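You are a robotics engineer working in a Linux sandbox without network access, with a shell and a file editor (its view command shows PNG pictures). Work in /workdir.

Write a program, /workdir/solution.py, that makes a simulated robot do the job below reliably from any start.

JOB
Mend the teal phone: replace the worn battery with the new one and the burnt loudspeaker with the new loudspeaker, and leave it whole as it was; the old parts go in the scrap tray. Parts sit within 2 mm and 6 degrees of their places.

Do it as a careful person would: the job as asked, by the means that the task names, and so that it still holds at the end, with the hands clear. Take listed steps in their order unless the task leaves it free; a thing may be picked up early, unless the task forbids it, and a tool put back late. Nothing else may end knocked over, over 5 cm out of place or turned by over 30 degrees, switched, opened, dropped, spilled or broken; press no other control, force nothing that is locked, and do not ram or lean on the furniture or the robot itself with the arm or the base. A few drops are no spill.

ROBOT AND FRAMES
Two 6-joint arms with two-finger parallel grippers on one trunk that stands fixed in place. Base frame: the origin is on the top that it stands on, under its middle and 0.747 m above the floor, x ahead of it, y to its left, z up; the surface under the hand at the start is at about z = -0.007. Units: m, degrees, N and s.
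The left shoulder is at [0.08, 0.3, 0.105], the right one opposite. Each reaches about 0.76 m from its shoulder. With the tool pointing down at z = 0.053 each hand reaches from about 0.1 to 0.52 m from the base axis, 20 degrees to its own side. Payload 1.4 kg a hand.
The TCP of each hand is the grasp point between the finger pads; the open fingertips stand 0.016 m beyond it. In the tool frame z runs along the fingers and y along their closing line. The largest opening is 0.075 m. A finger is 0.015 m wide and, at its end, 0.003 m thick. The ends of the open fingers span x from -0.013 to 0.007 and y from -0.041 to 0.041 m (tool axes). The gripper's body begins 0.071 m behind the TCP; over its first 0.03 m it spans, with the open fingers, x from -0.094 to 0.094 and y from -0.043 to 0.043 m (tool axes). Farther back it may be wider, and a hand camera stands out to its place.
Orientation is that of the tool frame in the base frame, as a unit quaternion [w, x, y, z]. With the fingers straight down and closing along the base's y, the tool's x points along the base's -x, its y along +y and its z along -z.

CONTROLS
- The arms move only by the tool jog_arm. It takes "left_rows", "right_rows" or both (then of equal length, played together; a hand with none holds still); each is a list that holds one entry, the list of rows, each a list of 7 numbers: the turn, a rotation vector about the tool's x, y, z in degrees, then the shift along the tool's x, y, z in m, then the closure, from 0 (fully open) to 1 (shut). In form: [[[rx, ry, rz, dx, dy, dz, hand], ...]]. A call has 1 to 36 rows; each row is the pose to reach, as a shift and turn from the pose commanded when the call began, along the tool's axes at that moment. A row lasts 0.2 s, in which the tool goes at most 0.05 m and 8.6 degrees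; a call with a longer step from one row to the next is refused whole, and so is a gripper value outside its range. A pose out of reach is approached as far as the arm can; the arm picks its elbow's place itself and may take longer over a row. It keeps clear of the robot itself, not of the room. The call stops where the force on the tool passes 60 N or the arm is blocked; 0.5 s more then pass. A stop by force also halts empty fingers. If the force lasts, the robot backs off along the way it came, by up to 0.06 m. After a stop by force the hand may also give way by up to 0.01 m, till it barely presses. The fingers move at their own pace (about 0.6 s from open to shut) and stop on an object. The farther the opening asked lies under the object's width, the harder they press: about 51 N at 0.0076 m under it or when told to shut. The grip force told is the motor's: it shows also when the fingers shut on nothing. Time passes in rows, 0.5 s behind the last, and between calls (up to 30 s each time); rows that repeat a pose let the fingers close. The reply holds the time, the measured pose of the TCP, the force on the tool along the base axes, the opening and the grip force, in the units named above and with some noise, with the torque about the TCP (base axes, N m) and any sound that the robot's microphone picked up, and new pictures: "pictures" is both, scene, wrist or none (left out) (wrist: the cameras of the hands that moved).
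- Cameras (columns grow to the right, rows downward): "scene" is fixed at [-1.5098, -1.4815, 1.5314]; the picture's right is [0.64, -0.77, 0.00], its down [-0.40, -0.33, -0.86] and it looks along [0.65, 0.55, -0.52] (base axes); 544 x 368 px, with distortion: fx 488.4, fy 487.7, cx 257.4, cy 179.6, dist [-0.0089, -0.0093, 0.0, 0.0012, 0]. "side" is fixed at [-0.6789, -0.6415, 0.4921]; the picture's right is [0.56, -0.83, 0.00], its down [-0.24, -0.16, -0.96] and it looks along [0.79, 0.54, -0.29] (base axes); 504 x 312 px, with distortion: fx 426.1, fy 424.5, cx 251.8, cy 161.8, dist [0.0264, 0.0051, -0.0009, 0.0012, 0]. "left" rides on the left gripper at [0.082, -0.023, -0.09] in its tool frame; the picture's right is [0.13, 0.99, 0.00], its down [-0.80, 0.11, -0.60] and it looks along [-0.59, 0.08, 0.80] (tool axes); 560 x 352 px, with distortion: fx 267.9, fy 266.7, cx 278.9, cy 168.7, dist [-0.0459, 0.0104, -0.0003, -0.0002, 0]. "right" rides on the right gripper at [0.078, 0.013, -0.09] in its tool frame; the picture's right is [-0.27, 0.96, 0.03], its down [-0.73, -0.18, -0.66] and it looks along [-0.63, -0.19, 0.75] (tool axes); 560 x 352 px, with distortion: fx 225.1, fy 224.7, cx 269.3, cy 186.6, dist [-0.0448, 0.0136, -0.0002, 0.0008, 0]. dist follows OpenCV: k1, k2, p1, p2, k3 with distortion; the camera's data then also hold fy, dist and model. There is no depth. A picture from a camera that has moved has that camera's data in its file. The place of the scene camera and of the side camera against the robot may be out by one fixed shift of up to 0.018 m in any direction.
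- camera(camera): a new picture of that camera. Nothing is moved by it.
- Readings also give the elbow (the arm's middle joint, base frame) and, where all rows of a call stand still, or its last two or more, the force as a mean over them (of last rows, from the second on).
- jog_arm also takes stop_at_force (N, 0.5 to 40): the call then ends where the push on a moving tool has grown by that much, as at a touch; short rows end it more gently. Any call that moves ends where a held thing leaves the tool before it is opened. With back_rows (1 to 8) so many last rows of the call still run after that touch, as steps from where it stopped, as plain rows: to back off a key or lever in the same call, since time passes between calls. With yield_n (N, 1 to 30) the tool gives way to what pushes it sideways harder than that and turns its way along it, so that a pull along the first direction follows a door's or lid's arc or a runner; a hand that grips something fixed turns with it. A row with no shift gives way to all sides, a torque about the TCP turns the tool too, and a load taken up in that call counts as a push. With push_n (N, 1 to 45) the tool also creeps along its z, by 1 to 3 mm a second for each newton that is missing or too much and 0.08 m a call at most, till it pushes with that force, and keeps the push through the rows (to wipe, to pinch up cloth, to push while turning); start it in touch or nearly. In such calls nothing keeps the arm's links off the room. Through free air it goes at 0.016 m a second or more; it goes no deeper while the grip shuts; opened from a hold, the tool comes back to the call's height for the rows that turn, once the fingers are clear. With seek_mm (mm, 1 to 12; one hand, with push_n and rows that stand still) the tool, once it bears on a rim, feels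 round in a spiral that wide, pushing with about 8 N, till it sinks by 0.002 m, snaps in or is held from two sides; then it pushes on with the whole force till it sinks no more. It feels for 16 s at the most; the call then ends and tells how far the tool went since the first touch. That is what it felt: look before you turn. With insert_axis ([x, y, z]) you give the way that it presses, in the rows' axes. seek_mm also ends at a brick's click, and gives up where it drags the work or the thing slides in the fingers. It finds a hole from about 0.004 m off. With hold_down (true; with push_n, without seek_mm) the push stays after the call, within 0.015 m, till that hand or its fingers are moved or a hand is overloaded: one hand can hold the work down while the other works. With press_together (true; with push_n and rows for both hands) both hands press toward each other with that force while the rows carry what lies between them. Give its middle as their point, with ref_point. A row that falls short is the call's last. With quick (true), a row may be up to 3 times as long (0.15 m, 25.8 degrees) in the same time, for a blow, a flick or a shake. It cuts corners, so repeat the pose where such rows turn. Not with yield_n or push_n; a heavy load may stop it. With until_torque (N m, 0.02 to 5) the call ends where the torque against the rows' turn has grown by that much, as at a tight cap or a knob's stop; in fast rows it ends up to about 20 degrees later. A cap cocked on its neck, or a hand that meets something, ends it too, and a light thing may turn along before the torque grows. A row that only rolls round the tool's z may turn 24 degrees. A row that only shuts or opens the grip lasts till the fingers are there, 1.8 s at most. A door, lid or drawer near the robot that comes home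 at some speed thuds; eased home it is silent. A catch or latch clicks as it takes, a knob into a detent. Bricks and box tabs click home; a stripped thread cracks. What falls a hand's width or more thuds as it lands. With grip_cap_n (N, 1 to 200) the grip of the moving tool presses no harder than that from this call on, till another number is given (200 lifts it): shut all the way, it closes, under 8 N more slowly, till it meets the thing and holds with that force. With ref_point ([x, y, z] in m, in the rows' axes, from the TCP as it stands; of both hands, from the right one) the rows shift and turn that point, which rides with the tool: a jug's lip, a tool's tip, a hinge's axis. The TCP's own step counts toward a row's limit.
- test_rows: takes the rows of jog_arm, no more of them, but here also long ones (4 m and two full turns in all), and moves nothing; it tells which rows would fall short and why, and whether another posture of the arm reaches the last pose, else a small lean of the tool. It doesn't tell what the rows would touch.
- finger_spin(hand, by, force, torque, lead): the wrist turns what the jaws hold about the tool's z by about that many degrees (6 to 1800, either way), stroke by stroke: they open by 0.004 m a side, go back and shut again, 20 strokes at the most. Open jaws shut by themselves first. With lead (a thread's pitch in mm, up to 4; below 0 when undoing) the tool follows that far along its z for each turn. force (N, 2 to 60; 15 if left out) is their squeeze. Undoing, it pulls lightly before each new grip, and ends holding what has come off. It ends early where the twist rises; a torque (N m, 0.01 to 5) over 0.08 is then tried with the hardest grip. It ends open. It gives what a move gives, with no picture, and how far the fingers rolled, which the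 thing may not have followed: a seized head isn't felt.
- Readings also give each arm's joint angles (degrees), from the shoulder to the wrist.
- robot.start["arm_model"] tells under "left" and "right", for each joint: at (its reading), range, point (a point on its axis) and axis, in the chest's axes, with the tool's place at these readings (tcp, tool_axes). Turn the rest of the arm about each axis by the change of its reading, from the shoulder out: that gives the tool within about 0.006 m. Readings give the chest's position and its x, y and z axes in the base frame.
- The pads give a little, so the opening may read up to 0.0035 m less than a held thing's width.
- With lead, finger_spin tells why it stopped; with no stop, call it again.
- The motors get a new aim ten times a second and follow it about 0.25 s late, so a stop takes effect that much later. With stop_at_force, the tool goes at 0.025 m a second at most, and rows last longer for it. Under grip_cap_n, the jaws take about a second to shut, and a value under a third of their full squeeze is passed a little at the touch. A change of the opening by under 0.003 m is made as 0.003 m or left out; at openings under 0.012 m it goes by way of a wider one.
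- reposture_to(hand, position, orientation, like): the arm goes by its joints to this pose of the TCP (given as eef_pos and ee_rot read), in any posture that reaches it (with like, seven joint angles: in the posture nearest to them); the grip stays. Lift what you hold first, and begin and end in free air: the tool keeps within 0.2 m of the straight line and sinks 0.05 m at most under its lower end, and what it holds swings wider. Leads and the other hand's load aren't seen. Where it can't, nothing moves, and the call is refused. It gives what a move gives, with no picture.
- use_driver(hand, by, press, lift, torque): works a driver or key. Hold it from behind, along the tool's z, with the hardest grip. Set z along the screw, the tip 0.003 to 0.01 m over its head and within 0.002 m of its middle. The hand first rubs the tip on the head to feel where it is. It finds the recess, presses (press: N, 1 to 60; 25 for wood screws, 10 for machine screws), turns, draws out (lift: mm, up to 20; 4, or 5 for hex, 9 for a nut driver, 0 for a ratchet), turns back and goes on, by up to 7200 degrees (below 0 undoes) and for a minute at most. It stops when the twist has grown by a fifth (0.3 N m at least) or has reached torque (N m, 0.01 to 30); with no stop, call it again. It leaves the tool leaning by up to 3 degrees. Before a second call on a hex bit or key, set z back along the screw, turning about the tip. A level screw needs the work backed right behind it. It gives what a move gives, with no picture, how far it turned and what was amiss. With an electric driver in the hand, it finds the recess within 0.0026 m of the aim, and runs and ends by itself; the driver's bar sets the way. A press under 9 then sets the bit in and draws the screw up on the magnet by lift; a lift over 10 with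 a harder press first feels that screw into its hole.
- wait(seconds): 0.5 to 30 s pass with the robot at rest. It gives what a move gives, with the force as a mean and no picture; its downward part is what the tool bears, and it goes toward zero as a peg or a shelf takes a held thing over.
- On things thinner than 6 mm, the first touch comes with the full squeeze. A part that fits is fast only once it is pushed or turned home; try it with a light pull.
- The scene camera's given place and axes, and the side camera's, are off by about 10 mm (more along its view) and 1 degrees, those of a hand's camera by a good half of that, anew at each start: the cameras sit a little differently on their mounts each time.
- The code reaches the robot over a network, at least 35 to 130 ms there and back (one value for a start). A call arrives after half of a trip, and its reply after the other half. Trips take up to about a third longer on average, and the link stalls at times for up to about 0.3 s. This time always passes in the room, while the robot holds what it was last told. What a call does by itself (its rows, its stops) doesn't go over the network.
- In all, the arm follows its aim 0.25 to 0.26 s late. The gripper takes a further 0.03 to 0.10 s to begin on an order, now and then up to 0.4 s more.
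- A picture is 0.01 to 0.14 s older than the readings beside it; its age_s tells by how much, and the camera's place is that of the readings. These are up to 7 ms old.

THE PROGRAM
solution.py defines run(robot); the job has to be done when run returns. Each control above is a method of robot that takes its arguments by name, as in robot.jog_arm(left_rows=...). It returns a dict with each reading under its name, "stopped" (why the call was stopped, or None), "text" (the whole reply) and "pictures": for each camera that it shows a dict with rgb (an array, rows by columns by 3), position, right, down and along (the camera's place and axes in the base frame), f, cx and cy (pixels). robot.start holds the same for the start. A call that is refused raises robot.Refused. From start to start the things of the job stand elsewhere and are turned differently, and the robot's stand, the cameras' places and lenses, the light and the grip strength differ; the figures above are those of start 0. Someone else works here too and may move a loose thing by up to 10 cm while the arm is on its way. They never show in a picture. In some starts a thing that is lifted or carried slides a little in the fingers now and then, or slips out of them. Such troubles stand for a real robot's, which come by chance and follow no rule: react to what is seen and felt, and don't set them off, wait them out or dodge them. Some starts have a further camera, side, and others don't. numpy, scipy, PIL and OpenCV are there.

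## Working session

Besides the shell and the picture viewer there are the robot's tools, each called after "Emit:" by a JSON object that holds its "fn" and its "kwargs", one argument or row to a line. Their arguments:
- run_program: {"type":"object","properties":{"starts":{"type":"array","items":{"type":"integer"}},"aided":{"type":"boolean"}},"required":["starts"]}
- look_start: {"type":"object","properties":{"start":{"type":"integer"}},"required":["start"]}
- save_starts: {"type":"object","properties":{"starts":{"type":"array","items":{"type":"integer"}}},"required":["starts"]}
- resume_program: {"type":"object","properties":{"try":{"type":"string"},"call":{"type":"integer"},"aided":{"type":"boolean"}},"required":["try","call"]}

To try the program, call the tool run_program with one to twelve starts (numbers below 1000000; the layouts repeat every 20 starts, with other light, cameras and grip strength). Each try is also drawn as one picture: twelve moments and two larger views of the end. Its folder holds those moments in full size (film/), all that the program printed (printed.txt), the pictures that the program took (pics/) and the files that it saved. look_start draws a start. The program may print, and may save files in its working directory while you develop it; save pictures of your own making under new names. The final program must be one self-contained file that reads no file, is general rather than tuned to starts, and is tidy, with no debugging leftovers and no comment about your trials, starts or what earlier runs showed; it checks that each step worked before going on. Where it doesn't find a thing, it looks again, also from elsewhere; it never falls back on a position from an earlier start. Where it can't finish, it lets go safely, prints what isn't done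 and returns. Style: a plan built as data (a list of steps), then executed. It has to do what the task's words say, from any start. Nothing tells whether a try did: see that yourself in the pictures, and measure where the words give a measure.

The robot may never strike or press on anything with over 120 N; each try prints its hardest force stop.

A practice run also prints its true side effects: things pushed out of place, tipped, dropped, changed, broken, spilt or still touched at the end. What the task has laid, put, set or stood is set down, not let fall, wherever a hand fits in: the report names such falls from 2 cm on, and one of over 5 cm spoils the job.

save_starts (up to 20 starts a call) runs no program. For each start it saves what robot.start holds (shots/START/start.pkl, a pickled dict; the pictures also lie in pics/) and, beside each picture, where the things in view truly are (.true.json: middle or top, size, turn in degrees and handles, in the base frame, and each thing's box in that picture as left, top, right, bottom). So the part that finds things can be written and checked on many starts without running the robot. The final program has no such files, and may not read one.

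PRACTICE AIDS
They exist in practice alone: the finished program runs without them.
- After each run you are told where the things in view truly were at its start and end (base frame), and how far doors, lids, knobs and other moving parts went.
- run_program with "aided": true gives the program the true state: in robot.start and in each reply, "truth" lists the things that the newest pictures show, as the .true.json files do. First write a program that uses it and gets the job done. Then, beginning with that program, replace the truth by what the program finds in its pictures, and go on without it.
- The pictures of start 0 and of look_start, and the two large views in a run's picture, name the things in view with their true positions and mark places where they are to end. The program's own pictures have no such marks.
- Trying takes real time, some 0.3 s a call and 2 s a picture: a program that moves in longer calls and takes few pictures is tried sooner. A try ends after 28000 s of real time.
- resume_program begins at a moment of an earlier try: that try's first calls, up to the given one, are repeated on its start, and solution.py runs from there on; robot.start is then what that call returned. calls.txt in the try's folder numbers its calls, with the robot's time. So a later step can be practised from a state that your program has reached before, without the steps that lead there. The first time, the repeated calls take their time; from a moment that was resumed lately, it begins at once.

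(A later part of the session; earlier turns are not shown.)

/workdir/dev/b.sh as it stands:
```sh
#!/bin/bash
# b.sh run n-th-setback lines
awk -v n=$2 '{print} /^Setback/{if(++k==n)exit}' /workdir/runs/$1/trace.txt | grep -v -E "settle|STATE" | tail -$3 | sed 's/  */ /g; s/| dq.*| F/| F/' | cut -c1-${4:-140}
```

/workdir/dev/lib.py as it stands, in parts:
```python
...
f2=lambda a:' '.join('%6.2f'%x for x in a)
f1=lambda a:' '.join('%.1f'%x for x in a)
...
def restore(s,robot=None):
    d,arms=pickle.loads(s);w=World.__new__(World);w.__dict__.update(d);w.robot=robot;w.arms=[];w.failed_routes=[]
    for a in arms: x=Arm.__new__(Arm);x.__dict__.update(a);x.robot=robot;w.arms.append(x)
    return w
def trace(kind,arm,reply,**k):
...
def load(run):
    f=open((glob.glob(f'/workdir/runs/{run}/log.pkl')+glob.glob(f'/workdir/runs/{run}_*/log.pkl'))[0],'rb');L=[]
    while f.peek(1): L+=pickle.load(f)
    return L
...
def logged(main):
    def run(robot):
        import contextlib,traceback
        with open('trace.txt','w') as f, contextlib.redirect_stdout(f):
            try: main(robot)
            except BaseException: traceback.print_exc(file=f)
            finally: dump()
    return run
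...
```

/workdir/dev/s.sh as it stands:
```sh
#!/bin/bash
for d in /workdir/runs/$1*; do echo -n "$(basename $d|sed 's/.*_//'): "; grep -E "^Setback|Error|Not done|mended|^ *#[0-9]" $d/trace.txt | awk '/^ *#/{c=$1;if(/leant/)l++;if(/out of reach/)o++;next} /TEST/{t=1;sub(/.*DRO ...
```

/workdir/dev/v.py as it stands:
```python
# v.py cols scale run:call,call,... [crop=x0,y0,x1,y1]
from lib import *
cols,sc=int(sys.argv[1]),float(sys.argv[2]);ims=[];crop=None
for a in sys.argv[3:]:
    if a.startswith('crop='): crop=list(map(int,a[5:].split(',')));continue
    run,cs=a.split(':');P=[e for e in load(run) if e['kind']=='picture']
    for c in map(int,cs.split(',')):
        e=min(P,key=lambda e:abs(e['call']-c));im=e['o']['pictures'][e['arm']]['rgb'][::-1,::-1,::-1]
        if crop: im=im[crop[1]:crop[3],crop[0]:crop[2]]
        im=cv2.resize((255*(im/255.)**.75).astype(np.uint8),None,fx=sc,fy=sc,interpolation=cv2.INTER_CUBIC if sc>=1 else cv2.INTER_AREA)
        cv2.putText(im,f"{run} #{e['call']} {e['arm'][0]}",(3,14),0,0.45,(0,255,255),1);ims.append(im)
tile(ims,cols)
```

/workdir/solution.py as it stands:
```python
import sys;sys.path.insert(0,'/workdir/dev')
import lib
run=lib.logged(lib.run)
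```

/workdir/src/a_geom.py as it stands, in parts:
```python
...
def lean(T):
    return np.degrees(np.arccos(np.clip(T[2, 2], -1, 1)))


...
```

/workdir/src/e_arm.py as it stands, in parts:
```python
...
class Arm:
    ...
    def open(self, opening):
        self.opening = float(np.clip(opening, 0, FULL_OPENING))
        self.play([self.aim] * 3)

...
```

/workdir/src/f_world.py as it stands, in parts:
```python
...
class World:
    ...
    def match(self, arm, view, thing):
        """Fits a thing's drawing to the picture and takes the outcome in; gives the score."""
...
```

Emit:
{"fn": "run_program", "kwargs": {
  "starts": [179,180,181,182,183,184,185,186,187,188,189,191]
}}

```text
start 179: the program ran to its end; ended at 793 s after 495 calls; force stops 0; side effects: none; picture: runs/052_start179/film.png
truly, at the start (base frame, m): phone frame middle [0.35, 0.015, 0.026], turned -81.0 degrees; battery middle [0.182, 0.124, 0.007], turned -88.0 degrees; loudspeaker middle [0.199, 0.067, 0.007], turned 96.0 degrees; back shell middle [0.35, 0.015, 0.03], turned -81.0 degrees; scrap top [0.422, -0.255, -0.003], turned -83.0 degrees; scrap tray middle [0.422, -0.255, 0.005], turned -83.0 degrees; leaflet middle [0.577, 0.12, 0.122], turned -79.0 degrees; shell carton middle [0.512, 0.532, 0.084], turned -101.0 degrees; shell carton middle [0.516, 0.536, 0.047], turned -96.0 degrees; shell carton middle [0.52, 0.54, 0.011], turned -103.0 degrees; parts rest middle [0.189, 0.104, -0.001], turned -79.0 degrees; air duster can middle [0.745, -0.479, 0.078], turned -116.0 degrees
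truly, at the end (base frame, m): phone frame middle [0.35, 0.015, 0.026], turned -81.0 degrees; battery middle [0.343, 0.013, 0.029], turned -81.0 degrees; loudspeaker middle [0.3, -0.006, 0.029], turned -80.0 degrees; back shell middle [0.35, 0.015, 0.03], turned -81.0 degrees; worn battery middle [0.422, -0.23, -0.001], turned -62.0 degrees; burnt loudspeaker middle [0.432, -0.294, -0.001], turned -121.0 degrees; scrap top [0.422, -0.255, -0.003], turned -83.0 degrees; scrap tray middle [0.422, -0.255, 0.005], turned -83.0 degrees; parts rest middle [0.189, 0.104, -0.001], turned -79.0 degrees; shell carton middle [0.512, 0.532, 0.084], turned -101.0 degrees; shell carton middle [0.516, 0.536, 0.047], turned -96.0 degrees; shell carton middle [0.52, 0.54, 0.011], turned -103.0 degrees

start 180: the program ran to its end; ended at 735 s after 476 calls; force stops 0; side effects: none; picture: runs/052_start180/film.png
truly, at the start (base frame, m): phone frame middle [0.35, 0.038, 0.026], turned -100.0 degrees; battery middle [0.287, 0.245, 0.007], turned 127.0 degrees; loudspeaker middle [0.309, 0.18, 0.007], turned 87.0 degrees; back shell middle [0.35, 0.038, 0.029], turned -100.0 degrees; scrap top [0.313, -0.282, -0.003], turned -97.0 degrees; scrap tray middle [0.313, -0.282, 0.006], turned -97.0 degrees; parts rest middle [0.295, 0.216, -0.001], turned -71.0 degrees; air duster can middle [0.584, -0.496, 0.083], turned -68.0 degrees; leaflet middle [0.602, -0.088, 0.116], turned -100.0 degrees; shell carton middle [0.723, 0.417, 0.077], turned -111.0 degrees; shell carton middle [0.728, 0.421, 0.044], turned -106.0 degrees; shell carton middle [0.732, 0.424, 0.01], turned -113.0 degrees
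truly, at the end (base frame, m): phone frame middle [0.35, 0.038, 0.026], turned -100.0 degrees; battery middle [0.343, 0.04, 0.029], turned -101.0 degrees; back shell middle [0.35, 0.038, 0.029], turned -101.0 degrees; worn battery middle [0.319, -0.257, -0.001], turned -92.0 degrees; burnt loudspeaker middle [0.312, -0.32, -0.001], turned 178.0 degrees; scrap top [0.313, -0.282, -0.003], turned -97.0 degrees; scrap tray middle [0.313, -0.282, 0.006], turned -97.0 degrees; parts rest middle [0.295, 0.216, -0.001], turned -71.0 degrees; air duster can middle [0.584, -0.496, 0.083], turned -68.0 degrees

start 181: the program ran to its end; ended at 654 s after 424 calls; force stops 0; side effects: none; picture: runs/052_start181/film.png
truly, at the start (base frame, m): phone frame middle [0.359, -0.029, 0.033], turned -87.0 degrees; battery middle [0.454, 0.221, 0.013], turned -79.0 degrees; loudspeaker middle [0.461, 0.158, 0.013], turned -87.0 degrees; back shell middle [0.359, -0.029, 0.036], turned -87.0 degrees; scrap top [0.387, -0.347, 0.002], turned -80.0 degrees; scrap tray middle [0.387, -0.347, 0.01], turned -80.0 degrees; parts rest middle [0.455, 0.193, 0.005], turned -82.0 degrees; leaflet middle [0.584, -0.111, 0.125], turned -90.0 degrees; shell carton middle [0.574, 0.495, 0.081], turned -86.0 degrees; shell carton middle [0.577, 0.5, 0.048], turned -81.0 degrees; shell carton middle [0.579, 0.505, 0.015], turned -88.0 degrees; air duster can middle [0.653, -0.549, 0.085], turned -44.0 degrees
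truly, at the end (base frame, m): phone frame middle [0.359, -0.029, 0.033], turned -87.0 degrees; battery middle [0.352, -0.029, 0.035], turned -87.0 degrees; loudspeaker middle [0.305, -0.044, 0.035], turned -87.0 degrees; back shell middle [0.359, -0.029, 0.036], turned -87.0 degrees; worn battery middle [0.383, -0.325, 0.004], turned -63.0 degrees; burnt loudspeaker middle [0.394, -0.387, 0.004], turned 118.0 degrees; scrap top [0.387, -0.347, 0.002], turned -80.0 degrees; scrap tray middle [0.387, -0.347, 0.01], turned -80.0 degrees; parts rest middle [0.455, 0.193, 0.005], turned -82.0 degrees; shell carton middle [0.574, 0.495, 0.081], turned -86.0 degrees; shell carton middle [0.577, 0.5, 0.048], turned -81.0 degrees; shell carton middle [0.579, 0.505, 0.015], turned -88.0 degrees

start 182: the program ran to its end; ended at 767 s after 475 calls; force stops 0; side effects: none; picture: runs/052_start182/film.png
truly, at the start (base frame, m): phone frame middle [0.337, 0.072, 0.025], turned -77.0 degrees; battery middle [0.295, 0.229, 0.007], turned -76.0 degrees; loudspeaker middle [0.298, 0.168, 0.007], turned -78.0 degrees; back shell middle [0.337, 0.072, 0.029], turned -77.0 degrees; scrap top [0.414, -0.232, -0.005], turned -60.0 degrees; leaflet middle [0.515, 0.185, 0.131], turned -78.0 degrees; scrap tray middle [0.414, -0.232, 0.003], turned -60.0 degrees; parts rest middle [0.296, 0.204, -0.002], turned -77.0 degrees; air duster can middle [0.725, -0.353, 0.088], turned -66.0 degrees; shell carton middle [0.47, 0.598, 0.073], turned -104.0 degrees; shell carton middle [0.474, 0.601, 0.04], turned -99.0 degrees; shell carton middle [0.478, 0.605, 0.008], turned -106.0 degrees
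truly, at the end (base frame, m): phone frame middle [0.337, 0.072, 0.025], turned -77.0 degrees; battery middle [0.33, 0.071, 0.028], turned -77.0 degrees; back shell middle [0.337, 0.072, 0.029], turned -77.0 degrees; worn battery middle [0.397, -0.211, -0.002], turned -90.0 degrees; burnt loudspeaker middle [0.434, -0.267, -0.002], turned -150.0 degrees; scrap top [0.414, -0.232, -0.005], turned -60.0 degrees; parts rest middle [0.296, 0.204, -0.002], turned -77.0 degrees; scrap tray middle [0.414, -0.232, 0.003], turned -60.0 degrees; shell carton middle [0.47, 0.598, 0.073], turned -104.0 degrees; shell carton middle [0.474, 0.601, 0.04], turned -99.0 degrees; shell carton middle [0.478, 0.605, 0.008], turned -106.0 degrees; leaflet middle [0.515, 0.185, 0.131], turned -78.0 degrees

start 183: the program ran to its end; ended at 602 s after 387 calls; force stops 0; side effects: none; picture: runs/052_start183/film.png
truly, at the start (base frame, m): phone frame middle [0.269, 0.062, 0.025], turned -98.0 degrees; battery middle [0.188, 0.252, 0.007], turned -91.0 degrees; loudspeaker middle [0.209, 0.196, 0.007], turned -67.0 degrees; back shell middle [0.269, 0.062, 0.028], turned -98.0 degrees; scrap top [0.258, -0.229, -0.004], turned -95.0 degrees; scrap tray middle [0.258, -0.229, 0.005], turned -95.0 degrees; air duster can middle [0.536, -0.464, 0.077], turned -148.0 degrees; parts rest middle [0.194, 0.229, -0.002], turned -65.0 degrees; leaflet middle [0.527, 0.066, 0.118], turned -103.0 degrees; shell carton middle [0.598, 0.526, 0.083], turned -109.0 degrees; shell carton middle [0.603, 0.53, 0.047], turned -104.0 degrees; shell carton middle [0.607, 0.533, 0.01], turned -111.0 degrees; wire spool middle [0.469, -0.713, 0.008], turned 82.0 degrees
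truly, at the end (base frame, m): phone frame middle [0.269, 0.062, 0.025], turned -98.0 degrees; battery middle [0.262, 0.063, 0.028], turned -98.0 degrees; back shell middle [0.269, 0.062, 0.028], turned -98.0 degrees; worn battery middle [0.261, -0.205, -0.002], turned -90.0 degrees; burnt loudspeaker middle [0.252, -0.268, -0.002], turned -120.0 degrees; scrap top [0.258, -0.229, -0.004], turned -95.0 degrees; scrap tray middle [0.258, -0.229, 0.005], turned -95.0 degrees; parts rest middle [0.194, 0.229, -0.002], turned -65.0 degrees; air duster can middle [0.536, -0.464, 0.077], turned -148.0 degrees; shell carton middle [0.598, 0.526, 0.083], turned -109.0 degrees

start 184: the program ran to its end; ended at 741 s after 481 calls; force stops 0; side effects: none; picture: runs/052_start184/film.png
truly, at the start (base frame, m): 
truly, at the end (base frame, m): phone frame middle [0.294, 0.107, 0.029], turned -82.0 degrees; battery middle [0.288, 0.106, 0.032], turned -82.0 degrees; back shell middle [0.294, 0.107, 0.032], turned -82.0 degrees; worn battery middle [0.364, -0.157, 0.003], turned -62.0 degrees; burnt loudspeaker middle [0.374, -0.218, 0.003], turned -91.0 degrees; scrap top [0.363, -0.181, 0.001], turned -82.0 degrees; parts rest middle [0.223, 0.271, 0.003], turned -71.0 degrees; scrap tray middle [0.363, -0.181, 0.01], turned -82.0 degrees; shell carton middle [0.459, 0.623, 0.08], turned -50.0 degrees; shell carton middle [0.458, 0.628, 0.047], turned -45.0 degrees; shell carton middle [0.457, 0.634, 0.014], turned -52.0 degrees; leaflet middle [0.523, 0.235, 0.138], turned -71.0 degrees; air duster can middle [0.609, -0.354, 0.08], turned -115.0 degrees

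start 185: the program ran to its end; ended at 666 s after 424 calls; force stops 0; side effects: none; picture: runs/052_start185/film.png
truly, at the start (base frame, m): phone frame middle [0.345, 0.073, 0.025], turned -91.0 degrees; battery middle [0.342, 0.241, 0.005], turned -137.0 degrees; loudspeaker middle [0.303, 0.191, 0.005], turned -124.0 degrees; back shell middle [0.345, 0.073, 0.028], turned -91.0 degrees; scrap top [0.36, -0.248, -0.005], turned -94.0 degrees; scrap tray middle [0.36, -0.248, 0.003], turned -94.0 degrees; parts rest middle [0.325, 0.22, -0.003], turned -124.0 degrees; air duster can middle [0.613, -0.421, 0.078], turned -75.0 degrees; leaflet middle [0.598, 0.115, 0.116], turned -88.0 degrees; shell carton middle [0.605, 0.575, 0.082], turned -133.0 degrees; shell carton middle [0.611, 0.576, 0.045], turned -128.0 degrees; shell carton middle [0.616, 0.578, 0.009], turned -135.0 degrees
truly, at the end (base frame, m): phone frame middle [0.345, 0.073, 0.025], turned -91.0 degrees; battery middle [0.338, 0.073, 0.028], turned -91.0 degrees; back shell middle [0.345, 0.073, 0.028], turned -91.0 degrees; worn battery middle [0.359, -0.223, -0.003], turned -60.0 degrees; burnt loudspeaker middle [0.356, -0.285, -0.003], turned -179.0 degrees; scrap top [0.36, -0.248, -0.005], turned -94.0 degrees; scrap tray middle [0.36, -0.248, 0.003], turned -94.0 degrees; parts rest middle [0.325, 0.22, -0.003], turned -124.0 degrees; air duster can middle [0.613, -0.421, 0.078], turned -75.0 degrees

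start 186: the program ran to its end; ended at 696 s after 426 calls; force stops 0; side effects: none; picture: runs/052_start186/film.png
truly, at the start (base frame, m): phone frame middle [0.266, -0.076, 0.028], turned -98.0 degrees; battery middle [0.343, 0.081, 0.009], turned 80.0 degrees; loudspeaker middle [0.329, 0.016, 0.009], turned 70.0 degrees; back shell middle [0.266, -0.076, 0.031], turned -98.0 degrees; scrap top [0.231, -0.387, -0.001], turned -87.0 degrees; shell carton middle [0.587, 0.381, 0.083], turned -119.0 degrees; shell carton middle [0.592, 0.384, 0.048], turned -114.0 degrees; scrap tray middle [0.231, -0.387, 0.007], turned -87.0 degrees; shell carton middle [0.597, 0.387, 0.013], turned -121.0 degrees; parts rest middle [0.34, 0.053, 0.001], turned -103.0 degrees; leaflet middle [0.516, 0.006, 0.134], turned -98.0 degrees; air duster can middle [0.511, -0.671, 0.087], turned -138.0 degrees
truly, at the end (base frame, m): phone frame middle [0.266, -0.076, 0.028], turned -98.0 degrees; battery middle [0.26, -0.075, 0.031], turned -98.0 degrees; large board cover middle [0.308, -0.081, 0.031], turned -97.0 degrees; narrow bottom cover middle [0.215, -0.069, 0.031], turned -98.0 degrees; back shell middle [0.266, -0.076, 0.031], turned -98.0 degrees; worn battery middle [0.232, -0.411, 0.001], turned -89.0 degrees; burnt loudspeaker middle [0.227, -0.349, 0.001], turned -149.0 degrees; scrap top [0.231, -0.387, -0.001], turned -87.0 degrees; scrap tray middle [0.231, -0.387, 0.007], turned -87.0 degrees; shell carton middle [0.587, 0.381, 0.083], turned -119.0 degrees; parts rest middle [0.34, 0.053, 0.001], turned -103.0 degrees; shell carton middle [0.592, 0.384, 0.048], turned -114.0 degrees; shell carton middle [0.597, 0.387, 0.013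], turned -121.0 degrees; air duster can middle [0.511, -0.671, 0.087], turned -138.0 degrees

start 187: the program ran to its end; ended at 766 s after 485 calls; force stops 0; side effects: none; picture: runs/052_start187/film.png
truly, at the start (base frame, m): phone frame middle [0.354, 0.109, 0.032], turned -81.0 degrees; battery middle [0.269, 0.351, 0.014], turned 121.0 degrees; loudspeaker middle [0.279, 0.289, 0.014], turned 79.0 degrees; back shell middle [0.354, 0.109, 0.035], turned -81.0 degrees; scrap top [0.411, -0.192, 0.004], turned -85.0 degrees; scrap tray middle [0.411, -0.192, 0.012], turned -85.0 degrees; parts rest middle [0.271, 0.322, 0.006], turned -75.0 degrees; leaflet middle [0.62, 0.208, 0.142], turned -83.0 degrees; shell carton middle [0.523, 0.623, 0.09], turned -93.0 degrees; air duster can middle [0.755, -0.331, 0.084], turned -87.0 degrees; shell carton middle [0.526, 0.628, 0.054], turned -88.0 degrees; shell carton middle [0.529, 0.633, 0.018], turned -95.0 degrees
truly, at the end (base frame, m): phone frame middle [0.354, 0.109, 0.032], turned -81.0 degrees; battery middle [0.347, 0.108, 0.034], turned -81.0 degrees; loudspeaker middle [0.306, 0.089, 0.034], turned -81.0 degrees; back shell middle [0.354, 0.109, 0.035], turned -81.0 degrees; worn battery middle [0.413, -0.165, 0.006], turned -63.0 degrees; burnt loudspeaker middle [0.412, -0.232, 0.006], turned 177.0 degrees; scrap top [0.411, -0.192, 0.004], turned -85.0 degrees; parts rest middle [0.272, 0.322, 0.006], turned -75.0 degrees; scrap tray middle [0.411, -0.192, 0.012], turned -85.0 degrees; shell carton middle [0.523, 0.623, 0.09], turned -93.0 degrees; shell carton middle [0.526, 0.628, 0.054], turned -88.0 degrees; shell carton middle [0.529, 0.633, 0.018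], turned -95.0 degrees

start 188: the program ran to its end; ended at 631 s after 423 calls; force stops 0; side effects: none; picture: runs/052_start188/film.png
truly, at the start (base frame, m): phone frame middle [0.264, 0.128, 0.026], turned -79.0 degrees; battery middle [0.206, 0.385, 0.007], turned -49.0 degrees; loudspeaker middle [0.259, 0.343, 0.007], turned -50.0 degrees; back shell middle [0.264, 0.128, 0.03], turned -79.0 degrees; scrap top [0.342, -0.162, -0.004], turned -79.0 degrees; scrap tray middle [0.342, -0.162, 0.005], turned -79.0 degrees; parts rest middle [0.23, 0.369, -0.002], turned -45.0 degrees; air duster can middle [0.641, -0.308, 0.085], turned -104.0 degrees; leaflet middle [0.507, 0.058, 0.126], turned -86.0 degrees; shell carton middle [0.442, 0.653, 0.08], turned -45.0 degrees; shell carton middle [0.441, 0.659, 0.045], turned -40.0 degrees; shell carton middle [0.439, 0.665, 0.01], turned -47.0 degrees; wire spool middle [0.664, -0.559, 0.006], turned -129.0 degrees
truly, at the end (base frame, m): phone frame middle [0.264, 0.128, 0.026], turned -79.0 degrees; battery middle [0.257, 0.126, 0.029], turned -79.0 degrees; back shell middle [0.264, 0.128, 0.03], turned -79.0 degrees; worn battery middle [0.337, -0.135, -0.002], turned -61.0 degrees; burnt loudspeaker middle [0.357, -0.196, -0.002], turned -150.0 degrees; scrap top [0.342, -0.162, -0.004], turned -79.0 degrees; parts rest middle [0.23, 0.369, -0.002], turned -45.0 degrees; scrap tray middle [0.342, -0.162, 0.005], turned -79.0 degrees; shell carton middle [0.442, 0.653, 0.08], turned -45.0 degrees; shell carton middle [0.441, 0.659, 0.045], turned -40.0 degrees; shell carton middle [0.439, 0.665, 0.01], turned -47.0 degrees; air duster can middle [0.641, -0.308, 0.085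], turned -104.0 degrees

start 189: the program ran to its end; ended at 702 s after 452 calls; force stops 0; side effects: none; picture: runs/052_start189/film.png
truly, at the start (base frame, m): phone frame middle [0.267, -0.133, 0.024], turned -104.0 degrees; battery middle [0.277, 0.048, 0.005], turned -140.0 degrees; loudspeaker middle [0.227, 0.014, 0.005], turned -143.0 degrees; back shell middle [0.267, -0.133, 0.027], turned -104.0 degrees; scrap top [0.204, -0.437, -0.006], turned -111.0 degrees; scrap tray middle [0.204, -0.437, 0.003], turned -111.0 degrees; shell carton middle [0.627, 0.238, 0.073], turned -155.0 degrees; shell carton middle [0.633, 0.238, 0.04], turned -150.0 degrees; shell carton middle [0.638, 0.237, 0.007], turned -157.0 degrees; leaflet middle [0.503, -0.095, 0.113], turned -112.0 degrees; parts rest middle [0.257, 0.035, -0.003], turned -138.0 degrees
truly, at the end (base frame, m): phone frame middle [0.267, -0.133, 0.024], turned -104.0 degrees; battery middle [0.26, -0.132, 0.026], turned -104.0 degrees; loudspeaker middle [0.213, -0.132, 0.026], turned -104.0 degrees; back shell middle [0.267, -0.133, 0.027], turned -104.0 degrees; worn battery middle [0.19, -0.452, -0.003], turned -121.0 degrees; burnt loudspeaker middle [0.21, -0.394, -0.003], turned -151.0 degrees; scrap top [0.204, -0.437, -0.006], turned -111.0 degrees; scrap tray middle [0.204, -0.437, 0.003], turned -111.0 degrees; parts rest middle [0.258, 0.035, -0.003], turned -138.0 degrees; shell carton middle [0.627, 0.238, 0.073], turned -155.0 degrees; shell carton middle [0.633, 0.238, 0.04], turned -150.0 degrees; air duster can middle [0.425, -0.76, 0.079], turned -66.0 degrees; shell carton middle [0.638, 0.237, 0.007], turned -157.0 degrees

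start 191: the program ran to its end; ended at 800 s after 493 calls; force stops 0; side effects: none; picture: runs/052_start191/film.png
truly, at the start (base frame, m): phone frame middle [0.316, 0.067, 0.024], turned -99.0 degrees; battery middle [0.338, 0.347, 0.005], turned -129.0 degrees; loudspeaker middle [0.323, 0.287, 0.005], turned 77.0 degrees; back shell middle [0.316, 0.067, 0.027], turned -99.0 degrees; scrap top [0.295, -0.242, -0.005], turned -92.0 degrees; parts rest middle [0.329, 0.322, -0.003], turned -104.0 degrees; scrap tray middle [0.295, -0.242, 0.004], turned -92.0 degrees; leaflet middle [0.546, 0.137, 0.125], turned -98.0 degrees; air duster can middle [0.549, -0.435, 0.075], turned -118.0 degrees; shell carton middle [0.629, 0.463, 0.081], turned -96.0 degrees; shell carton middle [0.632, 0.467, 0.045], turned -91.0 degrees; shell carton middle [0.636, 0.472, 0.009], turned -98.0 degrees; wire spool middle [0.506, -0.71, 0.006], turned -99.0 degrees
truly, at the end (base frame, m): phone frame middle [0.316, 0.067, 0.024], turned -99.0 degrees; battery middle [0.31, 0.068, 0.026], turned -99.0 degrees; back shell middle [0.316, 0.067, 0.027], turned -99.0 degrees; worn battery middle [0.304, -0.214, -0.003], turned -59.0 degrees; burnt loudspeaker middle [0.304, -0.28, -0.003], turned -179.0 degrees; scrap top [0.295, -0.242, -0.005], turned -92.0 degrees; scrap tray middle [0.295, -0.242, 0.004], turned -92.0 degrees; parts rest middle [0.329, 0.322, -0.003], turned -104.0 degrees; air duster can middle [0.549, -0.435, 0.075], turned -118.0 degrees
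```

```bash
cd /workdir/dev; ./s.sh 052 | cut -c1-600
```

```text
start179: #394 lower cover isn't where it was; #495 The phone is mended.; 
start180: #240 new battery slipped out of the fingers; #476 The phone is mended.; 
start181: #424 The phone is mended.; 
start182: #475 The phone is mended.; 
start183: #387 The phone is mended.; 
start184: #481 The phone is mended.; 
start185: #424 The phone is mended.; 
start186: #426 The phone is mended.; 
start187: #485 The phone is mended.; 
start188: #423 The phone is mended.; 
start189: #452 The phone is mended.; 
start191: #424 shell slipped out of the fingers; #493 The phone is mended.; 
```

```bash
cd /workdir/dev; ./b.sh 052_start180 1 30 130; echo; ./b.sh 052_start191 1 14 130; python3 - <<'E'
from lib import *
for run,c in (('052_start180',240),('042_start154',268),('040_start134',246),('033_start100',306),('052_start191',424),('042_start156',266)):
    for e in load(run):
        if e['kind']=='play' and c-3<e['call']<=c: print(run,e['call'],e['o'][e['arm']+'_gripper_force'],e['gap'],e['o'].get('heard'),f1(e['q']))
E
```

```text
 #222 play l n8 t349 p 176.6 489.8 9.9 | F -0.8 0.6 0.9 | gap 59.1 
 #223 picture left
 fit new battery -0.77 -0.24 -0.32 -0.17 -0.37 -0.15 0.07 score 0.66 share 1.00
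 #224 play l n6 t351 p 176.9 490.4 3.3 | F -0.3 1.1 -0.4 | gap 59.1 
 #225 picture left
 fit new battery -0.19 0.11 -0.00 -0.04 -0.14 -0.04 0.11 score 0.66 share 1.00
 ALIGN 0.49 0.83 0.04 0.25 0.14 0.03
 #226 play l n6 t353 p 177.2 490.1 -2.2 | F -0.3 -0.1 0.3 | gap 59.1 
 #227 play l n6 t355 p 177.0 493.2 1.5 | F -0.5 -0.8 -0.4 | gap 59.1 
 #228 play l n6 t357 p 177.3 490.4 -2.4 | F 0.1 0.4 -0.5 | gap 59.1 
 #229 play l n6 t359 p 178.3 492.3 1.3 | F -0.8 -0.3 0.5 | gap 59.1 
 #230 play l n6 t360 p 177.0 490.5 -2.0 | F 0.4 0.8 -0.5 | gap 59.1 
 #231 play l n6 t362 p 177.6 492.0 -0.1 | F -0.8 -0.4 -0.2 | gap 59.1 
 #232 play l n6 t364 p 177.0 489.8 -2.5 | F 0.3 0.3 -0.5 | gap 59.1 
 #233 play l n6 t366 p 177.7 491.7 -0.6 | F -0.1 0.0 0.0 | gap 59.1 
 #234 picture left
 fit new battery 0.27 -0.26 0.16 -0.06 -0.01 0.18 0.11 score 0.67 share 1.00
 ALIGN -0.27 -0.36 -0.66 -0.45 0.31 0.07
 #235 play l n6 t368 p 177.0 491.3 -1.7 | F -0.2 0.1 -0.7 | gap 59.1 
 #236 play l n6 t370 p 177.7 491.0 -1.1 | F -0.3 -0.1 -0.9 | gap 59.1 
 #237 picture left
 fit new battery 0.01 0.14 -0.11 0.03 -0.13 0.09 -0.08 score 0.66 share 1.00
 ALIGN -0.34 0.26 -0.30 -0.05 0.33 0.02
 #238 play l n3 t371 p 177.7 491.1 -1.1 | F -0.1 -0.3 0.3 | gap 48.9 
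 GAP new battery 48.9 48.60831655418567 0.9961393062273046
 #239 picture left
 fit new battery 0.08 0.13 -0.04 0.02 -0.08 0.00 -0.05 score 0.72 share 0.84
 GRIPPED -0.52 0.18 -0.37 -0.05 0.36 0.03 0.9965356086494555
 #240 play l n9 t373 p 178.7 491.3 60.1 | F -0.1 0.2 -1.5 | gap 16.2 {'stopped': 'stopped in row 9 (left hand): the held thing lef
Setback: the new battery slipped out of the fingers

 #419 picture left
 fit shell -0.23 0.38 -0.04 0.01 -0.02 0.08 0.02 score 0.58 share 1.00
 ALIGN -0.24 -0.01 -0.27 0.13 0.38 -0.13
 #420 play l n3 t681 p 207.2 477.9 -3.1 | F 0.0 -0.9 0.0 | gap 59.6 
 GAP shell 59.6 59.523752983940994 0.9792985074442984
 #421 picture left
 fit shell -0.04 0.09 -0.01 0.07 -0.03 0.06 0.02 score 0.57 share 0.83
 fit shell -0.05 0.08 -0.02 0.18 -0.07 0.07 -0.00 score 0.58 share 0.83
 GRIPPED -0.19 -0.07 -0.24 0.19 0.39 -0.10 0.9793966951938908
 #422 play l n9 t684 p 208.4 477.3 54.3 | F 0.6 0.4 -0.2 | gap 59.6 
 #423 picture left
 fit shell -0.13 0.04 -0.15 0.49 -0.23 -0.17 -0.07 score 0.64 share 0.83
 #424 play l n19 t686 p 269.2 262.0 52.1 | F -2.4 0.1 -0.8 | gap 0.0 {'stopped': 'stopped in row 10 (left hand): the held thing le
Setback: the shell slipped out of the fingers
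052_start180 238 51.4 48.9 None -69.6 -4.7 135.1 46.2 88.7 64.2
052_start180 240 0.1 16.2 None -69.4 -10.1 124.9 61.0 88.7 64.4
042_start154 266 50.3 47.5 None -46.7 -13.3 142.5 53.8 85.4 -92.5
042_start154 268 38.8 0.0 None -46.8 -15.6 138.5 59.4 85.7 -92.4
040_start134 244 49.9 47.6 None 61.8 10.6 119.8 50.6 88.9 17.2
040_start134 246 37.9 0.0 None 61.7 6.1 111.3 63.1 88.9 17.0
033_start100 305 39.2 0.0 None 67.0 23.5 88.4 64.4 87.8 65.2
052_start191 422 59.2 59.6 None -49.0 4.1 113.2 64.7 89.9 -5.9
052_start191 424 42.8 0.0 None 5.1 -0.6 118.6 63.8 88.1 17.4
042_start156 264 57.5 11.700000000000001 None 34.8 -11.1 138.5 51.3 90.6 -73.9
042_start156 266 44.1 0.0 None 34.8 -13.4 134.7 57.0 90.8 -74.0
```

```bash
cd /workdir/dev; cat > q15.py <<'E'
from lib import *
import re,collections
from multiprocessing import Pool
def one(d):
    run=os.path.basename(d);C={};n=collections.Counter();p=None;out=[]
    for l in open(d+'/trace.txt'):
        if m:=re.match(r' *#(\d+) picture',l): c=int(m[1])
        if m:=re.match(r' *GAP ([a-z ]+) \d',l): p=m[1];n[p]+=1
        if 'GRIPPED' in l: g=float(l.split()[3])
        if 'TOUCH' in l and p: C[c]=(p,n[p],float(l.split()[3]),g);p=None
    for e in load(run):
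        if e['kind']=='picture' and e['call'] in C:
            p,k,t,g=C[e['call']];w=restore(e['world']);h=inv(w.belief.values[p]);dep=7*np.sin(np.radians(lean(h)))-h[2,3]
            out.append((p,min(k,2),dep,dep-(t-GRIPS[p].proud),g,run,lean(h)))
    return out
R=sum(Pool(4).map(one,[os.path.dirname(x) for pat in('03[1-7]','04[0-3]','052') for x in sorted(glob.glob(f'/workdir/runs/{pat}_*/log.pkl'))]),[])
for key in sorted({r[:2] for r in R}):
    a=np.array([r[2:5] for r in R if r[:2]==key]);print(key,len(a),'mean',a.mean(0),'sd',a.std(0),'min',np.sort(a[:,1])[:4])
for r in R:
    if r[:2]==('new battery',2): print(r[5],f2(r[2:5]),'%.0f'%r[6])
E
python3 q15.py; python3 v.py 2 2 052_start180:239 042_start154:267 040_start134:245 crop=150,60,400,240
```

```text
multiprocessing.pool.RemoteTraceback: 
"""
Traceback (most recent call last):
  File "/workdir/dev/q15.py", line 6, in one
    for l in open(d+'/trace.txt'):
             ~~~~^^^^^^^^^^^^^^^^
FileNotFoundError: [Errno 2] No such file or directory: '/workdir/runs/034_start108/trace.txt'
"""

The above exception was the direct cause of the following exception:

Traceback (most recent call last):
  File "/workdir/dev/q15.py", line 16, in <module>
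    R=sum(Pool(4).map(one,[os.path.dirname(x) for pat in('03[1-7]','04[0-3]','052') for x in sorted(glob.glob(f'/workdir/runs/{pat}_*/log.pkl'))]),[])
          ~~~~~~~~~~~^^^^^^^^^^^^^^^^^^^^^^^^^^^^^^^^^^^^^^^^^^^^^^^^^^^^^^^^^^^^^^^^^^^^^^^^^^^^^^^^^^^^^^^^^^^^^^^^^^^^^^^^^^^^^^^^^^^^^^^^^^^^^
FileNotFoundError: [Errno 2] No such file or directory: '/workdir/runs/034_start108/trace.txt'
```

```bash
cd /workdir/dev; sed -i "s/03\[1-7\]/03[12357]/" q15.py; python3 q15.py;  python3 - <<'E'
from lib import *
for run,c in (('052_start180',240),('042_start154',268),('040_start134',246),('033_start100',306),('052_start191',424)):
    for e in load(run):
        if e['kind']=='play' and abs(e['call']-c)<2 and e['o']['stopped']: print(run,e['call'],e['o']['time_s'],e['o']['stopped'])
E
grep -E "GAP|GRIPPED|TOUCH|Setback" -B1 ../runs/052_start180/trace.txt | grep -A12 Setback | sed 's/  */ /g; s/| dq.*| F/| F/' | cut -c1-120
```

```text
('lower cover', 2) 96 mean [3.58 3.5  0.05] sd [0.32 0.4  0.24] min [2.32 2.49 2.51 2.7 ]
('new battery', 1) 77 mean [2.91 2.76 0.06] sd [0.3  0.44 0.21] min [0.69 2.03 2.04 2.06]
('new battery', 2) 25 mean [ 2.59  2.42 -0.  ] sd [0.4  0.47 0.21] min [1.57 1.63 1.75 1.82]
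('new speaker', 1) 58 mean [2.14 2.34 0.04] sd [0.39 0.48 0.28] min [0.55 1.45 1.57 1.58]
('new speaker', 2) 23 mean [ 2.08  2.14 -0.06] sd [0.25 0.5  0.28] min [0.58 1.44 1.69 1.73]
('shell', 2) 97 mean [ 4.9   5.13 -0.09] sd [0.36 0.45 0.23] min [3.47 3.6  3.93 4.42]
('upper cover', 2) 95 mean [ 3.2   3.13 -0.01] sd [0.25 0.33 0.22] min [2.32 2.34 2.43 2.45]
031_start14   1.94   1.57  -0.31 0
031_start16   3.24   3.27   0.39 0
031_start3   2.16   1.84  -0.04 0
032_start7   2.79   2.90   0.03 1
033_start100   2.26   2.15  -0.13 0
033_start101   2.84   2.88   0.21 6
033_start103   2.83   2.71   0.04 1
033_start7   1.96   1.82  -0.30 0
035_start103   2.72   2.52   0.07 12
035_start104   3.06   2.90   0.34 6
035_start108   2.10   1.63   0.07 6
035_start111   3.16   2.82   0.09 0
035_start112   2.87   2.67   0.36 1
035_start113   2.46   2.53  -0.20 6
037_start127   2.70   2.29  -0.04 0
040_start134   3.10   3.04  -0.07 1
040_start140   3.07   2.47   0.16 0
041_start147   2.67   2.93   0.06 0
042_start154   2.46   1.82  -0.17 1
042_start160   2.46   2.40  -0.21 0
043_start154   1.76   1.75  -0.37 1
043_start174   2.77   2.62   0.26 0
043_start176   2.68   2.57  -0.25 0
052_start180   2.21   1.97   0.16 5
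052_start187   2.47   2.54  -0.21 0
052_start180 240 373.4 stopped in row 9 (left hand): the held thing left the tool; the commanded pose is now the measured one
042_start154 268 430.2 stopped in row 3 (left hand): the held thing left the tool; the commanded pose is now the measured one
040_start134 246 388.4 stopped in row 6 (right hand): the held thing left the tool; the commanded pose is now the measured one
033_start100 305 494.1 stopped in row 7 (left hand): the held thing left the tool; the commanded pose is now the measured one
052_start191 424 686.4 stopped in row 10 (left hand): the held thing left the tool; the commanded pose is now the measured one
Setback: the new battery slipped out of the fingers
--
 #264 play l n3 t411 p 167.4 487.4 0.2 | F -0.7 1.0 -0.4 | gap 48.9 
 GAP new battery 48.9 48.622152889204564 0.9964179836697798
--
 fit new battery 0.20 0.41 0.08 0.14 0.01 0.10 0.13 score 0.73 share 0.84
 GRIPPED 0.03 -0.03 0.16 0.02 0.16 0.05 0.9967524386598323
--
 fit new battery 0.01 0.01 -0.00 0.15 -0.03 0.03 -0.01 score 0.78 share 0.84
 TOUCH -0.60 0.19 1.54 0.07 0.06 0.02
--
 #304 play l n3 t468 p 309.6 175.8 11.0 | F 0.6 -0.8 -0.2 | gap 12.4 
 GAP new speaker 12.4 12.406046343734259 0.9966952138146059
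```

```bash
cd /workdir/dev; cat > x6.py <<'E'
import sys;sys.path.insert(0,'/workdir/dev')
import lib,numpy as np
class Dropper:
    def __init__(s,r):
        s.r=r;s.rng=np.random.default_rng([3,int(r.start['pictures']['left']['rgb'].sum())%100000])
        s.todo=[('shell','set_in'),(str(s.rng.choice(['shell','upper cover','worn battery'])),'pull_out')]
    def __getattr__(s,k): return getattr(s.r,k)
    def jog_arm(s,**k):
        key=[x for x in k if 'rows' in x][0];rows=k[key][0];w=lib.WORLD[0];part=w and w.held.get(key[:-5])
        if sys._getframe(2).f_code.co_name=='follow' and (t:=(part,sys._getframe(4).f_code.co_name)) in s.todo:
            s.todo.remove(t);n=int(s.rng.integers(4,len(rows)+1));gap=[a for a in w.arms if a.name==key[:-5]][0].gap
            rows=[list(r) for r in rows[:n]]
            for r in rows[-2:]: r[6]=1-(gap+5)/75.2
            s.r.jog_arm(**{key:[rows]},quick=True);lib.CALLS[0]+=1;print('Setback: TEST DROP',part,t[1],n,len(k[key][0]))
            return s.r.jog_arm(**{key:[[[0]*6+[1]]*3]})|{'stopped':'test'}
        return s.r.jog_arm(**k)
run=lib.logged(lambda r:lib.run(Dropper(r)))
E
cp x6.py ../solution.py
```

```text
(no output)
```

Emit:
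{"fn": "run_program", "kwargs": {
  "starts": [192,193,194,195,196,197]
}}

```text
start 192: the program ran to its end; ended at 333 s after 194 calls; force stops 0; side effects: none; picture: runs/053_start192/film.png
truly, at the start (base frame, m): phone frame middle [0.334, 0.112, 0.027], turned -75.0 degrees; battery middle [0.274, 0.35, 0.009], turned -88.0 degrees; loudspeaker middle [0.279, 0.293, 0.009], turned 105.0 degrees; back shell middle [0.334, 0.112, 0.03], turned -75.0 degrees; scrap top [0.444, -0.164, -0.001], turned -90.0 degrees; leaflet middle [0.547, 0.186, 0.125], turned -69.0 degrees; scrap tray middle [0.444, -0.164, 0.008], turned -90.0 degrees; parts rest middle [0.278, 0.328, 0.001], turned -83.0 degrees; air duster can middle [0.766, -0.266, 0.087], turned -128.0 degrees; shell carton middle [0.481, 0.656, 0.078], turned -61.0 degrees
truly, at the end (base frame, m): phone frame middle [0.334, 0.112, 0.027], turned -75.0 degrees; battery middle [0.274, 0.35, 0.009], turned -88.0 degrees; loudspeaker middle [0.279, 0.293, 0.009], turned 105.0 degrees; large board cover middle [0.373, 0.123, 0.03], turned -75.0 degrees; narrow bottom cover middle [0.285, 0.099, 0.03], turned -75.0 degrees; back shell middle [0.323, 0.152, 0.017], turned -75.0 degrees; worn battery middle [0.328, 0.111, 0.03], turned -75.0 degrees; scrap top [0.444, -0.164, -0.001], turned -90.0 degrees; parts rest middle [0.278, 0.328, 0.001], turned -83.0 degrees; scrap tray middle [0.444, -0.164, 0.008], turned -90.0 degrees; shell carton middle [0.481, 0.656, 0.078], turned -61.0 degrees; shell carton middle [0.481, 0.662, 0.045], turned -56.0 degrees; shell carton middle [0.481, 0.668, 0.012], turned -63.0 degrees; leaflet middle [0.547, 0.186, 0.125], turned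 -69.0 degrees

start 193: the program ran to its end; ended at 1201 s after 704 calls; force stops 0; side effects: none; picture: runs/053_start193/film.png
truly, at the start (base frame, m): phone frame middle [0.343, -0.093, 0.028], turned -94.0 degrees; battery middle [0.333, 0.131, 0.011], turned -74.0 degrees; loudspeaker middle [0.338, 0.073, 0.011], turned 106.0 degrees; back shell middle [0.343, -0.093, 0.031], turned -94.0 degrees; scrap top [0.324, -0.414, 0.0], turned -95.0 degrees; scrap tray middle [0.324, -0.414, 0.009], turned -95.0 degrees; parts rest middle [0.337, 0.108, 0.002], turned -79.0 degrees; shell carton middle [0.631, 0.373, 0.083], turned -75.0 degrees; shell carton middle [0.633, 0.379, 0.048], turned -70.0 degrees; shell carton middle [0.634, 0.385, 0.014], turned -77.0 degrees; leaflet middle [0.547, -0.023, 0.126], turned -95.0 degrees; air duster can middle [0.586, -0.589, 0.082], turned -44.0 degrees
truly, at the end (base frame, m): phone frame middle [0.343, -0.093, 0.028], turned -94.0 degrees; battery middle [0.337, -0.093, 0.031], turned -94.0 degrees; loudspeaker middle [0.292, -0.101, 0.031], turned -94.0 degrees; large board cover middle [0.384, -0.097, 0.031], turned -94.0 degrees; narrow bottom cover middle [0.293, -0.09, 0.031], turned -94.0 degrees; back shell middle [0.344, -0.138, 0.018], turned -90.0 degrees; worn battery middle [0.327, -0.388, 0.002], turned -90.0 degrees; burnt loudspeaker middle [0.32, -0.45, 0.002], turned 151.0 degrees; scrap top [0.324, -0.414, 0.0], turned -95.0 degrees; scrap tray middle [0.324, -0.414, 0.009], turned -95.0 degrees; parts rest middle [0.337, 0.108, 0.002], turned -79.0 degrees; shell carton middle [0.631, 0.373, 0.083], turned -75.0 degrees; shell carton middle [0.633, 0.379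, 0.048], turned -70.0 degrees; shell carton middle [0.634, 0.385, 0.014], turned -77.0 degrees

start 194: the program ran to its end; ended at 1048 s after 615 calls; force stops 0; side effects: none; picture: runs/053_start194/film.png
truly, at the start (base frame, m): phone frame middle [0.291, 0.038, 0.023], turned -93.0 degrees; battery middle [0.303, 0.268, 0.006], turned 121.0 degrees; loudspeaker middle [0.341, 0.215, 0.006], turned 132.0 degrees; back shell middle [0.291, 0.038, 0.027], turned -93.0 degrees; scrap top [0.298, -0.278, -0.005], turned -86.0 degrees; parts rest middle [0.321, 0.248, -0.002], turned -55.0 degrees; scrap tray middle [0.298, -0.278, 0.003], turned -86.0 degrees; leaflet middle [0.53, 0.15, 0.122], turned -87.0 degrees; shell carton middle [0.561, 0.498, 0.074], turned -107.0 degrees; shell carton middle [0.565, 0.502, 0.041], turned -102.0 degrees; shell carton middle [0.569, 0.506, 0.008], turned -109.0 degrees; air duster can middle [0.608, -0.508, 0.083], turned -100.0 degrees
truly, at the end (base frame, m): phone frame middle [0.291, 0.038, 0.023], turned -93.0 degrees; battery middle [0.285, 0.038, 0.026], turned -93.0 degrees; large board cover middle [0.333, 0.036, 0.027], turned -93.0 degrees; narrow bottom cover middle [0.24, 0.04, 0.027], turned -93.0 degrees; back shell middle [0.287, 0.083, 0.014], turned -90.0 degrees; worn battery middle [0.295, -0.251, -0.003], turned -60.0 degrees; burnt loudspeaker middle [0.3, -0.314, -0.003], turned -180.0 degrees; scrap top [0.298, -0.278, -0.005], turned -86.0 degrees; scrap tray middle [0.298, -0.278, 0.003], turned -86.0 degrees; parts rest middle [0.321, 0.248, -0.002], turned -55.0 degrees; shell carton middle [0.561, 0.498, 0.074], turned -107.0 degrees; shell carton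 middle [0.565, 0.502, 0.041], turned -102.0 degrees; shell carton middle [0.569, 0.506, 0.008], turned -109.0 degrees; air duster can middle [0.608, -0.508, 0.083], turned -100.0 degrees

start 195: the program ran to its end; ended at 788 s after 389 calls; force stops 0; side effects: none; picture: runs/053_start195/film.png
truly, at the start (base frame, m): phone frame middle [0.352, 0.058, 0.032], turned -84.0 degrees; battery middle [0.263, 0.319, 0.013], turned -91.0 degrees; loudspeaker middle [0.25, 0.256, 0.013], turned 108.0 degrees; back shell middle [0.352, 0.058, 0.035], turned -84.0 degrees; scrap top [0.409, -0.266, 0.002], turned -94.0 degrees; scrap tray middle [0.409, -0.266, 0.011], turned -94.0 degrees; parts rest middle [0.256, 0.292, 0.004], turned -96.0 degrees; leaflet middle [0.571, 0.107, 0.124], turned -79.0 degrees; shell carton middle [0.545, 0.541, 0.087], turned -140.0 degrees; shell carton middle [0.551, 0.542, 0.051], turned -135.0 degrees; shell carton middle [0.556, 0.543, 0.016], turned -142.0 degrees; air duster can middle [0.741, -0.444, 0.084], turned -32.0 degrees
truly, at the end (base frame, m): phone frame middle [0.352, 0.058, 0.032], turned -84.0 degrees; battery middle [0.263, 0.319, 0.013], turned -91.0 degrees; loudspeaker middle [0.25, 0.256, 0.013], turned 108.0 degrees; large board cover middle [0.395, 0.063, 0.035], turned -84.0 degrees; narrow bottom cover middle [0.299, 0.052, 0.035], turned -84.0 degrees; back shell middle [0.357, 0.111, 0.022], turned -88.0 degrees; worn battery middle [0.345, 0.058, 0.035], turned -84.0 degrees; scrap top [0.409, -0.266, 0.002], turned -94.0 degrees; parts rest middle [0.256, 0.292, 0.004], turned -96.0 degrees; scrap tray middle [0.409, -0.266, 0.011], turned -94.0 degrees;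 shell carton middle [0.545, 0.541, 0.087], turned -140.0 degrees; shell carton middle [0.551, 0.542, 0.051], turned -135.0 degrees; shell carton middle [0.556, 0.543, 0.016], turned -142.0 degrees

start 196: the program ran to its end; ended at 1478 s after 788 calls; force stops 0; side effects: none; picture: runs/053_start196/film.png
truly, at the start (base frame, m): phone frame middle [0.304, 0.064, 0.022], turned -79.0 degrees; battery middle [0.247, 0.299, 0.004], turned 91.0 degrees; loudspeaker middle [0.242, 0.229, 0.004], turned -107.0 degrees; back shell middle [0.304, 0.064, 0.025], turned -79.0 degrees; scrap top [0.399, -0.211, -0.006], turned -98.0 degrees; scrap tray middle [0.399, -0.211, 0.002], turned -98.0 degrees; leaflet middle [0.529, 0.19, 0.126], turned -83.0 degrees; parts rest middle [0.244, 0.266, -0.004], turned -92.0 degrees; shell carton middle [0.484, 0.562, 0.073], turned -106.0 degrees; shell carton middle [0.488, 0.566, 0.04], turned -101.0 degrees; air duster can middle [0.701, -0.33, 0.086], turned -50.0 degrees; shell carton middle [0.492, 0.57, 0.007], turned -108.0 degrees
truly, at the end (base frame, m): phone frame middle [0.304, 0.064, 0.022], turned -79.0 degrees; battery middle [0.297, 0.062, 0.025], turned -79.0 degrees; loudspeaker middle [0.257, 0.042, 0.025], turned -79.0 degrees; large board cover middle [0.344, 0.071, 0.025], turned -79.0 degrees; narrow bottom cover middle [0.254, 0.054, 0.025], turned -79.0 degrees; back shell middle [0.297, 0.107, 0.013], turned -79.0 degrees; worn battery middle [0.399, -0.235, -0.004], turned -122.0 degrees; burnt loudspeaker middle [0.409, -0.173, -0.004], turned 149.0 degrees; scrap top [0.399, -0.211, -0.006], turned -98.0 degrees; parts rest middle [0.244, 0.266, -0.004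], turned -92.0 degrees; scrap tray middle [0.399, -0.211, 0.002], turned -98.0 degrees; shell carton middle [0.484, 0.562, 0.073], turned -106.0 degrees; shell carton middle [0.488, 0.566, 0.04], turned -101.0 degrees; shell carton middle [0.492, 0.57, 0.007], turned -108.0 degrees; leaflet middle [0.529, 0.19, 0.126], turned -83.0 degrees

start 197: the program ran to its end; ended at 976 s after 619 calls; force stops 0; side effects: none; picture: runs/053_start197/film.png
truly, at the start (base frame, m): phone frame middle [0.355, 0.031, 0.031], turned -76.0 degrees; battery middle [0.196, 0.123, 0.012], turned 102.0 degrees; loudspeaker middle [0.2, 0.056, 0.012], turned 86.0 degrees; back shell middle [0.355, 0.031, 0.034], turned -76.0 degrees; scrap top [0.468, -0.242, 0.0], turned -61.0 degrees; scrap tray middle [0.468, -0.242, 0.008], turned -61.0 degrees; leaflet middle [0.592, 0.158, 0.131], turned -80.0 degrees; shell carton middle [0.477, 0.536, 0.078], turned -38.0 degrees; shell carton middle [0.475, 0.541, 0.046], turned -33.0 degrees; shell carton middle [0.473, 0.546, 0.013], turned -40.0 degrees; parts rest middle [0.198, 0.092, 0.003], turned -82.0 degrees; air duster can middle [0.729, -0.355, 0.093], turned -83.0 degrees
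truly, at the end (base frame, m): phone frame middle [0.355, 0.031, 0.031], turned -76.0 degrees; back shell middle [0.355, 0.031, 0.034], turned -76.0 degrees; worn battery middle [0.459, -0.218, 0.002], turned -121.0 degrees; burnt loudspeaker middle [0.489, -0.275, 0.002], turned 120.0 degrees; scrap top [0.468, -0.242, 0.0], turned -61.0 degrees; shell carton middle [0.477, 0.536, 0.078], turned -38.0 degrees; shell carton middle [0.475, 0.541, 0.046], turned -33.0 degrees; shell carton middle [0.473, 0.546, 0.013], turned -40.0 degrees; parts rest middle [0.198, 0.092, 0.003], turned -82.0 degrees; scrap tray middle [0.468, -0.242, 0.008], turned -61.0 degrees
```

```bash
cd /workdir/dev; ./s.sh 053 | cut -c1-700
```

```text
start192: #85 DROP shell pull_out; #104 shell isn't where it was; ++++#189 something blocks the right hand; #194 Not done: set aside shell; 
start193: #88 DROP shell pull_out; #453 DROP shell set_in; #508 something blocks the right hand; +++++#704 Not done: install shell; 
start194: #195 DROP worn battery pull_out; #505 DROP shell set_in; #536 shell isn't where it was; ++#583 left arm was stopped on its way; #597 shell isn't where it was; #610 left arm was stopped on its way; #615 Not done: install shell; 
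start195: #93 DROP shell pull_out; #145 shell is nowhere to be seen; ++#284 shell isn't where it was; #335 shell is nowhere to be seen; #384 shell is out of reach; #389 Not done: set aside shell; 
start196: #191 DROP worn battery pull_out; #495 DROP shell set_in; #543 shell is nowhere to be seen; +++++#788 Not done: install shell; 
start197: #125 DROP upper cover pull_out; #518 shell isn't where it was; #555 DROP shell set_in; #619 The phone is mended.; 
```

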